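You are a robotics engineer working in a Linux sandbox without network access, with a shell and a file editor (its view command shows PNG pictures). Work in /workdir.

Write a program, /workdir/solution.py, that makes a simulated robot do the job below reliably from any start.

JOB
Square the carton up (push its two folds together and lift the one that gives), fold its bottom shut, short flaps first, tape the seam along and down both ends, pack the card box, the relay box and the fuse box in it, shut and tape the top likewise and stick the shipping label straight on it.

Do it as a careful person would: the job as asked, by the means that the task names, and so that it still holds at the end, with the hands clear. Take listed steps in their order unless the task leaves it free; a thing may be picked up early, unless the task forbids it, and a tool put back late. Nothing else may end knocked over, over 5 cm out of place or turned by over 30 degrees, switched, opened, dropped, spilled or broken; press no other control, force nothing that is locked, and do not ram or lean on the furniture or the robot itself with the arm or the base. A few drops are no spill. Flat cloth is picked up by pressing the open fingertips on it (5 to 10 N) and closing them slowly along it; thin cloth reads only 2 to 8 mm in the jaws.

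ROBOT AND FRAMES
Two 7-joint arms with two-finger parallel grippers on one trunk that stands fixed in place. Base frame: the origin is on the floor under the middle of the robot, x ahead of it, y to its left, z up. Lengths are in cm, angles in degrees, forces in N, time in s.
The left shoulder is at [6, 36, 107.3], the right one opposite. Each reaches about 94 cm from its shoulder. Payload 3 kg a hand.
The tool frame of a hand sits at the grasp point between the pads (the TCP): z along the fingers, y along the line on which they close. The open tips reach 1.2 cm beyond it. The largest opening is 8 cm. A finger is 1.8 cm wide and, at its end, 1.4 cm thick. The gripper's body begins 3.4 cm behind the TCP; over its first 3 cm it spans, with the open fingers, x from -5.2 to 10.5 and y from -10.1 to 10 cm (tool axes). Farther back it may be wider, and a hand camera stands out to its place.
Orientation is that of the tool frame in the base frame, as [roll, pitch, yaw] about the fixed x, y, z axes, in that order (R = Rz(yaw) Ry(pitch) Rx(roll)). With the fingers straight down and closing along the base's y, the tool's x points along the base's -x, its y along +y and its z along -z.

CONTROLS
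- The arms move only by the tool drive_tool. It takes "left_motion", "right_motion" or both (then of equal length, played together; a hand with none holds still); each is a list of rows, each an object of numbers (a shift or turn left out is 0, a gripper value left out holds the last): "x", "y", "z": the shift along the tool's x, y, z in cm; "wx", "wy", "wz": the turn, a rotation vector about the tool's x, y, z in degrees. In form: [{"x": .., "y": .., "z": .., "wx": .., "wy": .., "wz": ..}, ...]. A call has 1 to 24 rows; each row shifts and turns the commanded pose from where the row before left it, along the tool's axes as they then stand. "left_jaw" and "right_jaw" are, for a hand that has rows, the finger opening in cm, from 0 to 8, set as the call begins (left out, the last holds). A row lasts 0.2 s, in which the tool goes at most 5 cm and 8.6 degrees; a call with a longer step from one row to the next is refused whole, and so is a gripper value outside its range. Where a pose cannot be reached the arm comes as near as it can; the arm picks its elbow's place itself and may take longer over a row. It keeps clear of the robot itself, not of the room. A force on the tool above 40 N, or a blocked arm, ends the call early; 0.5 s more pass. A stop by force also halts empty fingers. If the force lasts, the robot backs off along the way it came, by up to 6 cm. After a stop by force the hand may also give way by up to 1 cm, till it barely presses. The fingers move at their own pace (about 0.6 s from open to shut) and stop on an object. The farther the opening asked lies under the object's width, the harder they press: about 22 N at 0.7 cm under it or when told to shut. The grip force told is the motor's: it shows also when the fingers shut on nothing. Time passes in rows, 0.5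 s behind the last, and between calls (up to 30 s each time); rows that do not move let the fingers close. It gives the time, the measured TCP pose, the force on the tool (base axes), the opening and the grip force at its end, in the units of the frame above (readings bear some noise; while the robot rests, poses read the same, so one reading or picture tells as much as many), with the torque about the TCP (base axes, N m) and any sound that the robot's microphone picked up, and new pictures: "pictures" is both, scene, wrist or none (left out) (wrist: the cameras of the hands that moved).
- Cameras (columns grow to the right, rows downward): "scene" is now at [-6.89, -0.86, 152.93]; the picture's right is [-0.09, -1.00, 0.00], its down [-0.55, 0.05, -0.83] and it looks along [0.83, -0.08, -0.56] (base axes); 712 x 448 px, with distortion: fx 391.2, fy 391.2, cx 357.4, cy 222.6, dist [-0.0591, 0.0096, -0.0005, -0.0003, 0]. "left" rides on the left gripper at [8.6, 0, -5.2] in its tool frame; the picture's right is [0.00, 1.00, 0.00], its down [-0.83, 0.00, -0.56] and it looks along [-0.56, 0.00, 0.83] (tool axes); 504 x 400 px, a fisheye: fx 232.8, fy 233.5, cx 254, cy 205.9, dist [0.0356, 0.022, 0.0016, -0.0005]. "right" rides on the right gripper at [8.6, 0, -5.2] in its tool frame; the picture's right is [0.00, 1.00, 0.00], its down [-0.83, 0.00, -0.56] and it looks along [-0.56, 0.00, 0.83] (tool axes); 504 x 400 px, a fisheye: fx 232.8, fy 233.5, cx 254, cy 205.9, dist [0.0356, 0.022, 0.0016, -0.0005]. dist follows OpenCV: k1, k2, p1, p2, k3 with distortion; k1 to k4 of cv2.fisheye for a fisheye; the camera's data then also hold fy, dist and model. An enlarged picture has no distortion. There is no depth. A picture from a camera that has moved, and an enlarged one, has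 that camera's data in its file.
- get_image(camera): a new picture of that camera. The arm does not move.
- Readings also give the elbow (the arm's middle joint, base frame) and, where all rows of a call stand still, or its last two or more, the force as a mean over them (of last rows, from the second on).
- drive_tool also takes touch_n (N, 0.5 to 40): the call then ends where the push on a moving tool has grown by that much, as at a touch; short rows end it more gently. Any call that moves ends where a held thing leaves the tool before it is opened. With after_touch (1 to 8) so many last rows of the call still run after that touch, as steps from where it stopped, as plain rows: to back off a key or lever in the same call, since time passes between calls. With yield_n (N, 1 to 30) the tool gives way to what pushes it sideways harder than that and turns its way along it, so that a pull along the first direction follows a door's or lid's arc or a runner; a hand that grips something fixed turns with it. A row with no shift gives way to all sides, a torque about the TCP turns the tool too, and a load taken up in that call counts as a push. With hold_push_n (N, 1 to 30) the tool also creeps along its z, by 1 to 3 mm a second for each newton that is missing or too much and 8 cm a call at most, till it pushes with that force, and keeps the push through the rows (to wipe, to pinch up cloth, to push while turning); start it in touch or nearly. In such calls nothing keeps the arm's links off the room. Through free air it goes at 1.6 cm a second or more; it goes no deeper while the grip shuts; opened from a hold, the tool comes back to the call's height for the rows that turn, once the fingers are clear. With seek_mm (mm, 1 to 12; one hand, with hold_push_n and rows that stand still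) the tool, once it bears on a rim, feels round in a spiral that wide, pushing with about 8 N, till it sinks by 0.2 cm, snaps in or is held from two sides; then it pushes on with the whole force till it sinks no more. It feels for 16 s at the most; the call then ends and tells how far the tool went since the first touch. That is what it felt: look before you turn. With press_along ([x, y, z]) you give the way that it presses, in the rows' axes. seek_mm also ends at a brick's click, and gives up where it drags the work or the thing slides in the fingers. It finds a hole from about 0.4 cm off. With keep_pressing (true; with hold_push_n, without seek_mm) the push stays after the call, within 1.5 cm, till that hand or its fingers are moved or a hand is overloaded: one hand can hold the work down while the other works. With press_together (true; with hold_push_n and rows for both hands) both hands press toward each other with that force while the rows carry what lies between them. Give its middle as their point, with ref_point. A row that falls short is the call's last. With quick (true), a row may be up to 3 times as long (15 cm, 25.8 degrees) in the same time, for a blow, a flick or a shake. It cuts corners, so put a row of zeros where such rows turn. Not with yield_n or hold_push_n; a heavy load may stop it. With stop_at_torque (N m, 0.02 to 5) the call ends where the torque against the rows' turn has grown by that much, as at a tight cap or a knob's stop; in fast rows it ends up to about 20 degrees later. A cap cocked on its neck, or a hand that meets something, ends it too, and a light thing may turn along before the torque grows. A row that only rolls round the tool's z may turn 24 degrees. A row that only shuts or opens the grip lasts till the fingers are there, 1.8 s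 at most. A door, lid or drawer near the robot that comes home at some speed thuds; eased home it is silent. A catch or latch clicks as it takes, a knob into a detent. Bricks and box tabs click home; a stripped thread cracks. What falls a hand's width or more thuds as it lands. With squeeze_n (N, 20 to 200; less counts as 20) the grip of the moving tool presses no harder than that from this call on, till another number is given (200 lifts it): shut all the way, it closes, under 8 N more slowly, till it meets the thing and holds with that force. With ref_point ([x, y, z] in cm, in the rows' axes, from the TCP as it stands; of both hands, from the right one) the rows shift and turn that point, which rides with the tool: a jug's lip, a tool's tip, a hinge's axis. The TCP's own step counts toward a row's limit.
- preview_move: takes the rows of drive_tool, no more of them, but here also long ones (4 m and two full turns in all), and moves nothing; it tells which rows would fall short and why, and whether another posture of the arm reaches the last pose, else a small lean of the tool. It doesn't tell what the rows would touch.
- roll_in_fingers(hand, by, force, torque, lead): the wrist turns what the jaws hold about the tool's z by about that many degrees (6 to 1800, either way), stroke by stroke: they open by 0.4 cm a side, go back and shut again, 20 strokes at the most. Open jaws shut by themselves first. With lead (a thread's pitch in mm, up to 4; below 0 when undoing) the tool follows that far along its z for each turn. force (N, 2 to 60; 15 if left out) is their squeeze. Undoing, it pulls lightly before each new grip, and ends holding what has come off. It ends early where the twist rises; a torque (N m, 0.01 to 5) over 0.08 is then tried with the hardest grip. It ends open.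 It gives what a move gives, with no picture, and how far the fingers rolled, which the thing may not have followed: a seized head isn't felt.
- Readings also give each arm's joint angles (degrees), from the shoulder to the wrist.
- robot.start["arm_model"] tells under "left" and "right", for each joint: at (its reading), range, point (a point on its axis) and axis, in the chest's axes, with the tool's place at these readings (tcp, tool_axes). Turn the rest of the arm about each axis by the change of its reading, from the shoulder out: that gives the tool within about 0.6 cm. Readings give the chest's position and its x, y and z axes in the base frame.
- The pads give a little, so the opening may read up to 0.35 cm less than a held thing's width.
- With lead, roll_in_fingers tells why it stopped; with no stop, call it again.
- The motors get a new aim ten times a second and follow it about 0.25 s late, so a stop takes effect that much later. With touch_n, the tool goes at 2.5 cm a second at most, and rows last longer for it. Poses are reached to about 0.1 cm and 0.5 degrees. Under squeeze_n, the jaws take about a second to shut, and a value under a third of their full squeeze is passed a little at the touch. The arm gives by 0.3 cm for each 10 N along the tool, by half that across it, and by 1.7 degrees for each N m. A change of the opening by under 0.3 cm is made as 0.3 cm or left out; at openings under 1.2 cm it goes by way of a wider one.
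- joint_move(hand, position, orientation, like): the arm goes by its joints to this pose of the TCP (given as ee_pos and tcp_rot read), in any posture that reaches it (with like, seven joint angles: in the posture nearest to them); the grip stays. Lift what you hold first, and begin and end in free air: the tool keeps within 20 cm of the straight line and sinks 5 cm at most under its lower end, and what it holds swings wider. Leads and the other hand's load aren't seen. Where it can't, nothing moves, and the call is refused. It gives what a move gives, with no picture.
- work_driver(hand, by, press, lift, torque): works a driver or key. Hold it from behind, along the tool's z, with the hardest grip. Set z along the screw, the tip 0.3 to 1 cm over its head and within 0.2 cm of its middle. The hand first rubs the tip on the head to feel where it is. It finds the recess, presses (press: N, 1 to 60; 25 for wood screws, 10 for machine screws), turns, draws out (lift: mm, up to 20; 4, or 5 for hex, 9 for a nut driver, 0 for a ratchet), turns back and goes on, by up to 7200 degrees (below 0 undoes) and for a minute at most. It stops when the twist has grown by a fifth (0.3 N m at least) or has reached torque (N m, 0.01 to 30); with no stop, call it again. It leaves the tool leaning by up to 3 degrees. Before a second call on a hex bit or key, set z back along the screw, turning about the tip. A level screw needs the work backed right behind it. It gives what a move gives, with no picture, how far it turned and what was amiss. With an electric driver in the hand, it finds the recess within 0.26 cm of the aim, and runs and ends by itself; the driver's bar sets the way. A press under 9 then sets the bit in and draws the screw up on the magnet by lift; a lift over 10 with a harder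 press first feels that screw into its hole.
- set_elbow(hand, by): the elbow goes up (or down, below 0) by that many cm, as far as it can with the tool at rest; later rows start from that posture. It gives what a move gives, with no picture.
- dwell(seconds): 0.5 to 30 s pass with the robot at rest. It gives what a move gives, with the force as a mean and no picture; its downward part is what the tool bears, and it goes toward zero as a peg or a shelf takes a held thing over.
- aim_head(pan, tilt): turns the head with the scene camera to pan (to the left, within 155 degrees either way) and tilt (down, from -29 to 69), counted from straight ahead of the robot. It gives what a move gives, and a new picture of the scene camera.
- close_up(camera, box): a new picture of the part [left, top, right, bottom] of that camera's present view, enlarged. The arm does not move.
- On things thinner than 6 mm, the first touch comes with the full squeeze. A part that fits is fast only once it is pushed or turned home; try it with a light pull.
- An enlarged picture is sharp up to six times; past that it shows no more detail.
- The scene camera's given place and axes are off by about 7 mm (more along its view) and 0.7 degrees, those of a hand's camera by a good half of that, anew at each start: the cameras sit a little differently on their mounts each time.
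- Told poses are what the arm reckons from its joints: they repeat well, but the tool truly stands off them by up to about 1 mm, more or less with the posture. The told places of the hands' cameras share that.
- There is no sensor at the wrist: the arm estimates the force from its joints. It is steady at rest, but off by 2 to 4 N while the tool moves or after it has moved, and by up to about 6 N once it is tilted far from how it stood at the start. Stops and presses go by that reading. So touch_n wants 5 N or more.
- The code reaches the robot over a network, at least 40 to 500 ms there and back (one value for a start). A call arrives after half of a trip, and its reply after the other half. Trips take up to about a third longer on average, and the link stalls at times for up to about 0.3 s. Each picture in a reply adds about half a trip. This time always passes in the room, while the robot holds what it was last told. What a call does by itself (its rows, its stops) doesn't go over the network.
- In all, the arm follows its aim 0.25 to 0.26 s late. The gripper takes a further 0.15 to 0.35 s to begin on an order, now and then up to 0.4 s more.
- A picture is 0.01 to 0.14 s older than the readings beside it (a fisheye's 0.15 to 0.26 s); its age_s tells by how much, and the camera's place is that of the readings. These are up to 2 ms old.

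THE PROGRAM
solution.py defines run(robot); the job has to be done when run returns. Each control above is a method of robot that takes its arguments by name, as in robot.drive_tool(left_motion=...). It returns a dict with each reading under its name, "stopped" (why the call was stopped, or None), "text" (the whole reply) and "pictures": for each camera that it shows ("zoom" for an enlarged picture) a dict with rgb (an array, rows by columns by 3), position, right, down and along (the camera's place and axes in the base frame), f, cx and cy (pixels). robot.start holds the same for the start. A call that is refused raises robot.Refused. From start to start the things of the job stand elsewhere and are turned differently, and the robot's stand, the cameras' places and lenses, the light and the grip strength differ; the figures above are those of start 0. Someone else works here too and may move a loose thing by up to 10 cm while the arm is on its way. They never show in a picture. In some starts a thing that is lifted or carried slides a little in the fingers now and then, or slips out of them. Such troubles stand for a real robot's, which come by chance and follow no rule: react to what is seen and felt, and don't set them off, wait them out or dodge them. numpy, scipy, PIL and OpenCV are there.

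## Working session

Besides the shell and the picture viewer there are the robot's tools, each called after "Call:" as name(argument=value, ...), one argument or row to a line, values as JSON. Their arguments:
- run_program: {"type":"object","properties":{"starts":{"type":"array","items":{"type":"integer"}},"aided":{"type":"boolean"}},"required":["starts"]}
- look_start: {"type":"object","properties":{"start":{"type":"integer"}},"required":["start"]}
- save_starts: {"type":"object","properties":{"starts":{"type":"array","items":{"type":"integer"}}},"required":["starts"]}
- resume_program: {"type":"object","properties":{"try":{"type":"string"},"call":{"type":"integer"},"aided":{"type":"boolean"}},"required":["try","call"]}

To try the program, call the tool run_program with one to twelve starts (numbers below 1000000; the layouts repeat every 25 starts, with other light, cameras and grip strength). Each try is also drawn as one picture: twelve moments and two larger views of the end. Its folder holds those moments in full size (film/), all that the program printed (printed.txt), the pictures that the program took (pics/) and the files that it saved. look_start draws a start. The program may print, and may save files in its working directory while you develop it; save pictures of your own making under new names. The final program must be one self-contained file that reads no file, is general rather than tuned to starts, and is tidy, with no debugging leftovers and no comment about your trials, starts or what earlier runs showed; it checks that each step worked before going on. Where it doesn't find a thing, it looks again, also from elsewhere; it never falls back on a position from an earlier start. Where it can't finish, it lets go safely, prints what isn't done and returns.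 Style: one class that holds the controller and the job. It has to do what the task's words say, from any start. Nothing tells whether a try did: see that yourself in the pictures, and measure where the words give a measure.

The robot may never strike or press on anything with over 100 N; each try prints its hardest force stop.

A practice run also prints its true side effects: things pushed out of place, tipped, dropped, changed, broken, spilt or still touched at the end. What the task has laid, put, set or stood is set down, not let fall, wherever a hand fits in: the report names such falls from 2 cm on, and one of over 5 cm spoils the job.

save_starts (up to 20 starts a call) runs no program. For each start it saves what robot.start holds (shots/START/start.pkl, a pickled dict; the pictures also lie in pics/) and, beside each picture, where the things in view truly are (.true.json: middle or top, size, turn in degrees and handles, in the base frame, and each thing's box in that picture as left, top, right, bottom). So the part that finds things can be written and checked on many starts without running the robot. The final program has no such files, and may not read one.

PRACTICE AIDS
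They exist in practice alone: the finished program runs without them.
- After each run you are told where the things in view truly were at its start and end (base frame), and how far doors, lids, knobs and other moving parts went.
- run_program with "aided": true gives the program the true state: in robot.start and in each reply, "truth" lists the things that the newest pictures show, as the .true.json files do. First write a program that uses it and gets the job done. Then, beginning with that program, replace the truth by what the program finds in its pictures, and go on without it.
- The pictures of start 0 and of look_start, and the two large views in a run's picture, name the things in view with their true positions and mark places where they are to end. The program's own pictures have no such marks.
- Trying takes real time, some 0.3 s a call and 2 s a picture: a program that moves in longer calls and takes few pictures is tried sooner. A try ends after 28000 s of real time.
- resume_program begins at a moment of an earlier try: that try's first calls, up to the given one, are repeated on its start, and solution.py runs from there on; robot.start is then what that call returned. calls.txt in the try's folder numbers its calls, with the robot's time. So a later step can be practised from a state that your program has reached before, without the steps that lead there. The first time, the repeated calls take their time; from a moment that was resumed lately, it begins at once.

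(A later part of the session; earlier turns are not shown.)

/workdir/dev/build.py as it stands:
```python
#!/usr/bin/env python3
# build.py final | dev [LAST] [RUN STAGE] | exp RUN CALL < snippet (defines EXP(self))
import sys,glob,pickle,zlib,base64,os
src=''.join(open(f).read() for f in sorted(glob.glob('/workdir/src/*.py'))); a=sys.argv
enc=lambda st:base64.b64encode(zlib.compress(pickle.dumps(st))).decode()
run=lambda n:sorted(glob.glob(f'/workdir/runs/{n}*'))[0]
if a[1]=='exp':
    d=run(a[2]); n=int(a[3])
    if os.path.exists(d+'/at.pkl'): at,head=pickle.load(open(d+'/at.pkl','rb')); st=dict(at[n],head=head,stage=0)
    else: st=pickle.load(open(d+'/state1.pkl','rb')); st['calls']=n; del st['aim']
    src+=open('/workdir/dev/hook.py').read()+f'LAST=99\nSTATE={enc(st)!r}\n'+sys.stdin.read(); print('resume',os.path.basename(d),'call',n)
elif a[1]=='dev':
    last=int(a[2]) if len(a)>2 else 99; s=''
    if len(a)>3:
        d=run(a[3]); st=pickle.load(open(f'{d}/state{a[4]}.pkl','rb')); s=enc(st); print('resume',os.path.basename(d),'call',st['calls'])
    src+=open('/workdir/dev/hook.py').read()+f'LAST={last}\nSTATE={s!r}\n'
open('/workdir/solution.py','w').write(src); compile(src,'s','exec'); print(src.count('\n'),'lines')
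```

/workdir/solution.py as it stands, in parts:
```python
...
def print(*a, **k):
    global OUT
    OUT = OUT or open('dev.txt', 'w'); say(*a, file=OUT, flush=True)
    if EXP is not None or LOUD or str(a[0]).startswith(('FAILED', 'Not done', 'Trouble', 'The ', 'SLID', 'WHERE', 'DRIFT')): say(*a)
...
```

```bash
cd /workdir; cat dev/hook.py; cat dev/ends.py; python3 -m pyflakes --version; python3 -m pycodestyle --version
```

```text
# ================= dev hook
AT = {}
import copy, pickle, base64, zlib, time, traceback, sys
np.set_printoptions(precision=2, suppress=True, linewidth=200)
_refine, _search = refine, search
say = print; OUT = None
def print(*a, **k):
    global OUT
    OUT = OUT or open('dev.txt', 'w'); say(*a, file=OUT, flush=True)
    if EXP is not None or LOUD or str(a[0]).startswith(('FAILED', 'Not done', 'Trouble', 'The ', 'SLID', 'WHERE', 'DRIFT')): say(*a)
LOUD = False; WATCH = False
def refine(views, *a, **k):
    r = _refine(views, *a, **k); f = sys._getframe(1)
    print('   fit', f.f_locals.get('name', f.f_code.co_name), '+'.join(v['camera'][0] for v in views), r[0][-4:] if len(r[0]) > 8 else r[0].round(1), '%.2f' % r[1], DEV.err(f.f_locals.get('name'), r[0]))
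    mounts = a[0](r[0]) if callable(a[0]) else a[0]; hidden = a[5] if len(a) > 5 else ()
    for j, v in enumerate(views):
        im = np.ascontiguousarray(v['rgb'][..., ::-1])
        for parts, colour in a[1](r[0]):
            eye, axes = eye_of(v, mounts); number, place, axis = edge_points(parts, 0.5); pts = points_of(parts, number, place)
            nrm = unit(np.cross(parts[number, :, axis], pts - eye)); A, B = (pierced(parts, eye, pts + sd * 0.01 * nrm) for sd in (1, -1))
            for P, col in ((pts[A != B], (0, 0, 255)), (points_of(parts, *outline(v, mounts, parts, colour, 0.3, hidden)[:2]), (0, 255, 0))):
                for u, w in zip(*pixels(v, mounts, P)): cv2.circle(im, (int(np.clip(u, -9, 9999)), int(np.clip(w, -9, 9999))), 1, col, -1)
        cv2.imwrite('fit%03d_%d.jpg' % (DEV.calls, j), im)
    return r
def search(*a, **k):
    r = _search(*a, **k); print('   search', r[0], '%.2f' % r[1]); return r
class Dev(Packer):
    calls = 0; T = {}
    held = {}
    def moment(self, hand): return vec(*self.reading[hand + '_moment'])
    def let_go(self):
        e = sys.exc_info()[2] or None
        self.call('get_image', camera='scene'); print('   at trouble', self.flaps()); super().let_go()
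    def watch(self, r):
        for h in HANDS:
            if not self.holds(h): self.held.pop(h, None); continue
            p, R = self.pose(h)
            for t in r.get('truth') or []:
                if t['name'] in (*BOXES, 'red tape gun') and np.linalg.norm(vec(*t['centre']) - p) < (10 if 'gun' in t['name'] else 5.5):
                    rel = (vec(*t['centre']) - p) @ R; old = self.held.setdefault(h, rel)
                    if np.linalg.norm(rel - old) > 0.45: print('   slid #%d' % self.calls, t['name'], (rel - old).round(1), [f.name + str(f.lineno) for f in traceback.extract_stack()[-6:-3]]); self.held[h] = rel
    def call(self, control, **a):
        if WATCH and control == 'drive_tool' and (any(self.holds(h) for h in HANDS) or a.get('squeeze_n') == 20) and sys._getframe(2).f_code.co_name != 'press': a['pictures'] = 'scene'
        try: r = super().call(control, **a)
        except self.robot.Refused as e:
            print('REFUSED', control, e); raise
        self.calls += 1; AT[self.calls] = copy.deepcopy({k: self.__dict__[k] for k in self.__dict__ if k not in ('robot', 'reading', 'head', 'heard')})
        if control == 'joint_move': AT[self.calls]['aim'][a['hand']] = self.pose(a['hand'])
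        for t in r.get('truth') or []: self.T[t['name']] = t
        if control == 'drive_tool': self.watch(r)
        f = sys._getframe(1); chain = []
        while f:
            if f.f_locals.get('self') is self and f.f_code.co_name not in ('move', 'together', 'work', 'call', '<lambda>', '<genexpr>'): chain.append('%s:%d' % (f.f_code.co_name, f.f_lineno))
            f = f.f_back
        lines = [l[:230] for l in r['text'].split('\n') if any(k in l for k in ('out of reach', 'leant', 'heard', 'would meet', 'stopped in', 'left the'))]
        if control in ('drive_tool', 'joint_move'):
            hs = [h for h in HANDS if h + '_motion' in a or a.get('hand') == h]
            LOG.write('%d %s %s %s\n' % (self.calls, control[0], '<'.join(chain[:3]), ' | '.join('%s %s F%s M%s w%.2f q%s' % (h[0], self.pose(h)[0].round(1), self.force(h).round(0), r[h + '_moment'], self.opening(h), np.round(r[h + '_joint angles']).astype(int)) for h in hs)) + ''.join('      > %s\n' % l for l in lines)); LOG.flush()
        if r['stopped'] or any('heard' not in l for l in lines): print('  #%d' % self.calls, '<'.join(chain[:2]), r['stopped'] and r['stopped'][:110] or lines)
        return r
    def err(self, name, p):
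        t = self.T.get({'gun': 'red tape gun', 'label': 'shipping label'}.get(name, name))
        if not t or len(p) not in (3, 8): return ''
        p = p[:3]
        c, yaw = vec(*t['centre']), t['yaw'] + 90 * (name == 'label')
        if name == 'carton':
            if not self.rim: yaw += 90
            else:
                c = c + 8.67 * min((rz(yaw + 90)[:, 0], rz(yaw - 90)[:, 0]), key=lambda d: np.hypot(*(c + 8.67 * d - p)[:2]))
        return 'err %s' % vec(*(p - c)[:2], wrap(p[2] - yaw, 180)).round(1)
    def show(self, tag='', cam='scene'):
        self.T.clear(); self.call('get_image', camera=cam); t = self.T.get('carton', {})
        print(tag, ' | '.join('%s F%s' % (self.pose(h)[0].round(1), self.force(h).round(0)) for h in HANDS), self.flaps(), t.get('centre'), t.get('yaw'))
    def flaps(self):
        return ' '.join('%s=%.0f' % (''.join(w[0] for w in n.split()[1:3]), t['now']) for n, t in sorted(self.T.items(), key=lambda i: i[0].split()[-2:]) if 'now' in t)
    def work(self):
        first = 0
        if STATE:
            state = pickle.loads(zlib.decompress(base64.b64decode(STATE))); first = state.pop('stage')
            if 'form' in state:
                f = state.pop('form'); state['rim'], state['angles'] = (None, vec(f[1], 0, 0, 0, 0)) if len(f) == 2 else (f[1], vec(90, *f[2]))
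            self.__dict__.update(state); self.things = dict(self.things)
        for i, (what, step) in list(enumerate(self.steps()))[first:LAST] if EXP is None else [(first, ('exp', lambda: EXP(self)))]:
            t0 = time.time()
            def traced(step=step):
                try: step()
                except RuntimeError as e:
                    print('   raised #%d' % self.calls, [(f.name, f.lineno) for f in traceback.extract_tb(e.__traceback__)][-5:]); raise
            try:
                if EXP is not None: step()
                elif not self.perform(traced): raise RuntimeError('given up')
            except Exception as e:
                print('FAILED', what, repr(e)[:200], [(f.name, f.lineno) for f in traceback.extract_tb(e.__traceback__)][-4:]); self.call('get_image', camera='scene'); print(self.flaps()); return
            print('== %d %s: call %d t %.0f real %.0f' % (i, what, self.calls, self.reading.get('clock', 0), time.time() - t0), self.flaps())
            self.done = i + 1; state = {k: v for k, v in self.__dict__.items() if k not in ('robot', 'reading')}
            state.update(stage=i + 1, head={k: (v[..., :0] if k == 'rgb' else v) for k, v in self.head.items() if k != 'image'})
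            pickle.dump(state, open('state%d.pkl' % (i + 1), 'wb'))
def run(robot):
    global DEV, LOG
    LOG = open('log.txt', 'w'); DEV = Dev(robot); DEV.work(); say('end at stage', DEV.__dict__.get('done'))
    pickle.dump((AT, {k: (v[..., :0] if k == 'rgb' else v) for k, v in DEV.head.items() if k != 'image'}), open('at.pkl', 'wb'))
EXP = None
_likeness = likeness
def likeness(rgb, colour):
    r = _likeness(rgb, colour); f = sys._getframe(1)
    if f.f_code.co_name == 'expect': print('   flap', f.f_locals['there'], r.size, '%.2f' % np.nanmean(r))
    return r
def _gun(self):
    self.T.clear(); self.call('get_image', camera='scene'); t = self.T.get('red tape gun')
    p, R = self.pose(RIGHT); G = R @ (ry(-19.7) @ DOWN).T
    if t: print('   gun centre off', (vec(*t['centre']) - p) @ G + HANDLE, 'handle', (vec(*t['handles'][0]) - p) @ G + HANDLE - (-9.35, -1.68, 0))
Dev.gun = _gun
def lab(self, s):
    self.T.clear(); self.call('get_image', camera='scene'); t = self.T.get('shipping label', {})
    c = self.things['carton']; p = vec(*t.get('centre', (0, 0, 0))); loc = (p - (*c[:2], 0)) @ rz(c[2])
    print(s, loc.round(1), 'yaw', round(wrap(t.get('yaw', 0) + 90 - c[2], 180), 1), 'tilt', t.get('tilt'), t.get('foot_top_z'), self.force(LEFT).round(0), self.force(RIGHT).round(0), self.opening(LEFT), self.heard); self.heard = ''
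    if t: self.zoom([p + (8, 8, 3), p - (8, 8, 3), p + (8, -8, 0), p + (-8, 8, 0)])
def _where(self, tag=''):
    heard = self.heard
    self.call('get_image', camera='scene'); t = self.T.get('red tape gun')
    if not t: return
    ce, ha = vec(*t['centre']), vec(*t['handles'][0]); p, R = self.pose(RIGHT); G = R @ HOLD.T
    u = ce - ha - G[:, 1] * ((ce - ha) @ G[:, 1]); roller = ce + unit(u) * 14.15 - 5.05 * G[:, 1]
    w = 'bottom' if self.rim == BOTTOM_RIM else 'top'
    a, b = (vec(*self.T['carton %s %s flap' % (k, w)]['centre']) for k in ('front', 'back'))
    yaw = wrap(self.T['carton']['yaw'], 180)
    print('WHERE', tag, 'roller', ((roller - (a + b) / 2) @ rz(yaw)).round(2), 'true drift %.2f' % -((roller - p) @ G[:, 2] + 0.2), self.force(RIGHT).round(1), heard.count('rip'), 'snap' in heard); self.heard = heard
Dev.where = _where
# ends.py RUN -> pics/s.png: the last zoom of each try that shows the whole shut carton
from PIL import Image, ImageDraw; import glob,sys,json,numpy as np
ds=sorted(glob.glob(f'/workdir/runs/{sys.argv[1]}_*')); W=Image.new('RGB',(1500,330*((len(ds)+3)//4)))
for k,d in enumerate(ds):
    for f in sorted(glob.glob(d+'/pics/*zoom.png'))[::-1]:
        c=json.load(open(f[:-3]+'json')); im=Image.open(f)
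        P=np.array([(x,y,z) for x in (54,81) for y in (-31,-9) for z in (74,85)],float)-c['position']
        u=c['f']*(P@c['right'])/(P@c['along'])+c['cx']; v=c['f']*(P@c['down'])/(P@c['along'])+c['cy']
        if u.min()>-40 and u.max()<im.width+40 and v.min()>-40 and v.max()<im.height+40: break
    i=im.crop((int(u.min())-10,int(v.min())-10,int(u.max())+10,int(v.max())+10)).resize((375,330),Image.LANCZOS); ImageDraw.Draw(i).text((4,4),d.split('_')[-1],fill='yellow'); W.paste(i,(k%4*375,k//4*330))
W.save('/workdir/pics/s.png')
python3.13: No module named pyflakes
python3.13: No module named pycodestyle
```

```bash
cd /workdir && python3 - <<'E'
import glob
fs=sorted(glob.glob('src/*.py'))
for f in fs:
    t=open(f).read().strip('\n')+'\n'
    n=f.split('/')[1][0]
    pre='' if n=='a' else '\n\n' if n in 'bcd' else '\n'
    open(f,'w').write(pre+t)
E
python3 dev/build.py final && python3 - <<'E'
import ast,re,collections
s=open('/workdir/solution.py').read(); t=ast.parse(s)
names=collections.Counter(re.findall(r'[A-Za-z_]\w*',s))
for n in ast.walk(t):
    if isinstance(n,(ast.FunctionDef,ast.ClassDef)) and names[n.name]<2: print('unused def',n.name)
    if isinstance(n,ast.Name) and isinstance(n.ctx,ast.Store) and names[n.id]<2: print('unused',n.id)
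for f in ast.walk(t):
    if isinstance(f,ast.FunctionDef):
        st={n.id for n in ast.walk(f) if isinstance(n,ast.Name) and isinstance(n.ctx,ast.Store)}|{a.arg for a in f.args.args}
        ld={n.id for n in ast.walk(f) if isinstance(n,ast.Name) and isinstance(n.ctx,ast.Load)}
        u=st-ld-{'_','self'}
        if u: print(f.name,u)
print(max(map(len,s.split('\n'))), sum(len(l)>120 for l in s.split('\n')), s.count('\n\n\n\n'))
E
grep -n "print\|truth\|open(" solution.py
```

```text
1671 lines
unused def run
unused def __init__
steer {'slid', 'lane'}
127 16 0
1647:            print(f'Trouble: {trouble}')
1651:            print(f'The hands are not clear: {trouble}')
1667:        print('Not done: ' + ', '.join(what for what, _ in steps) if steps else 'The job is done.')
```

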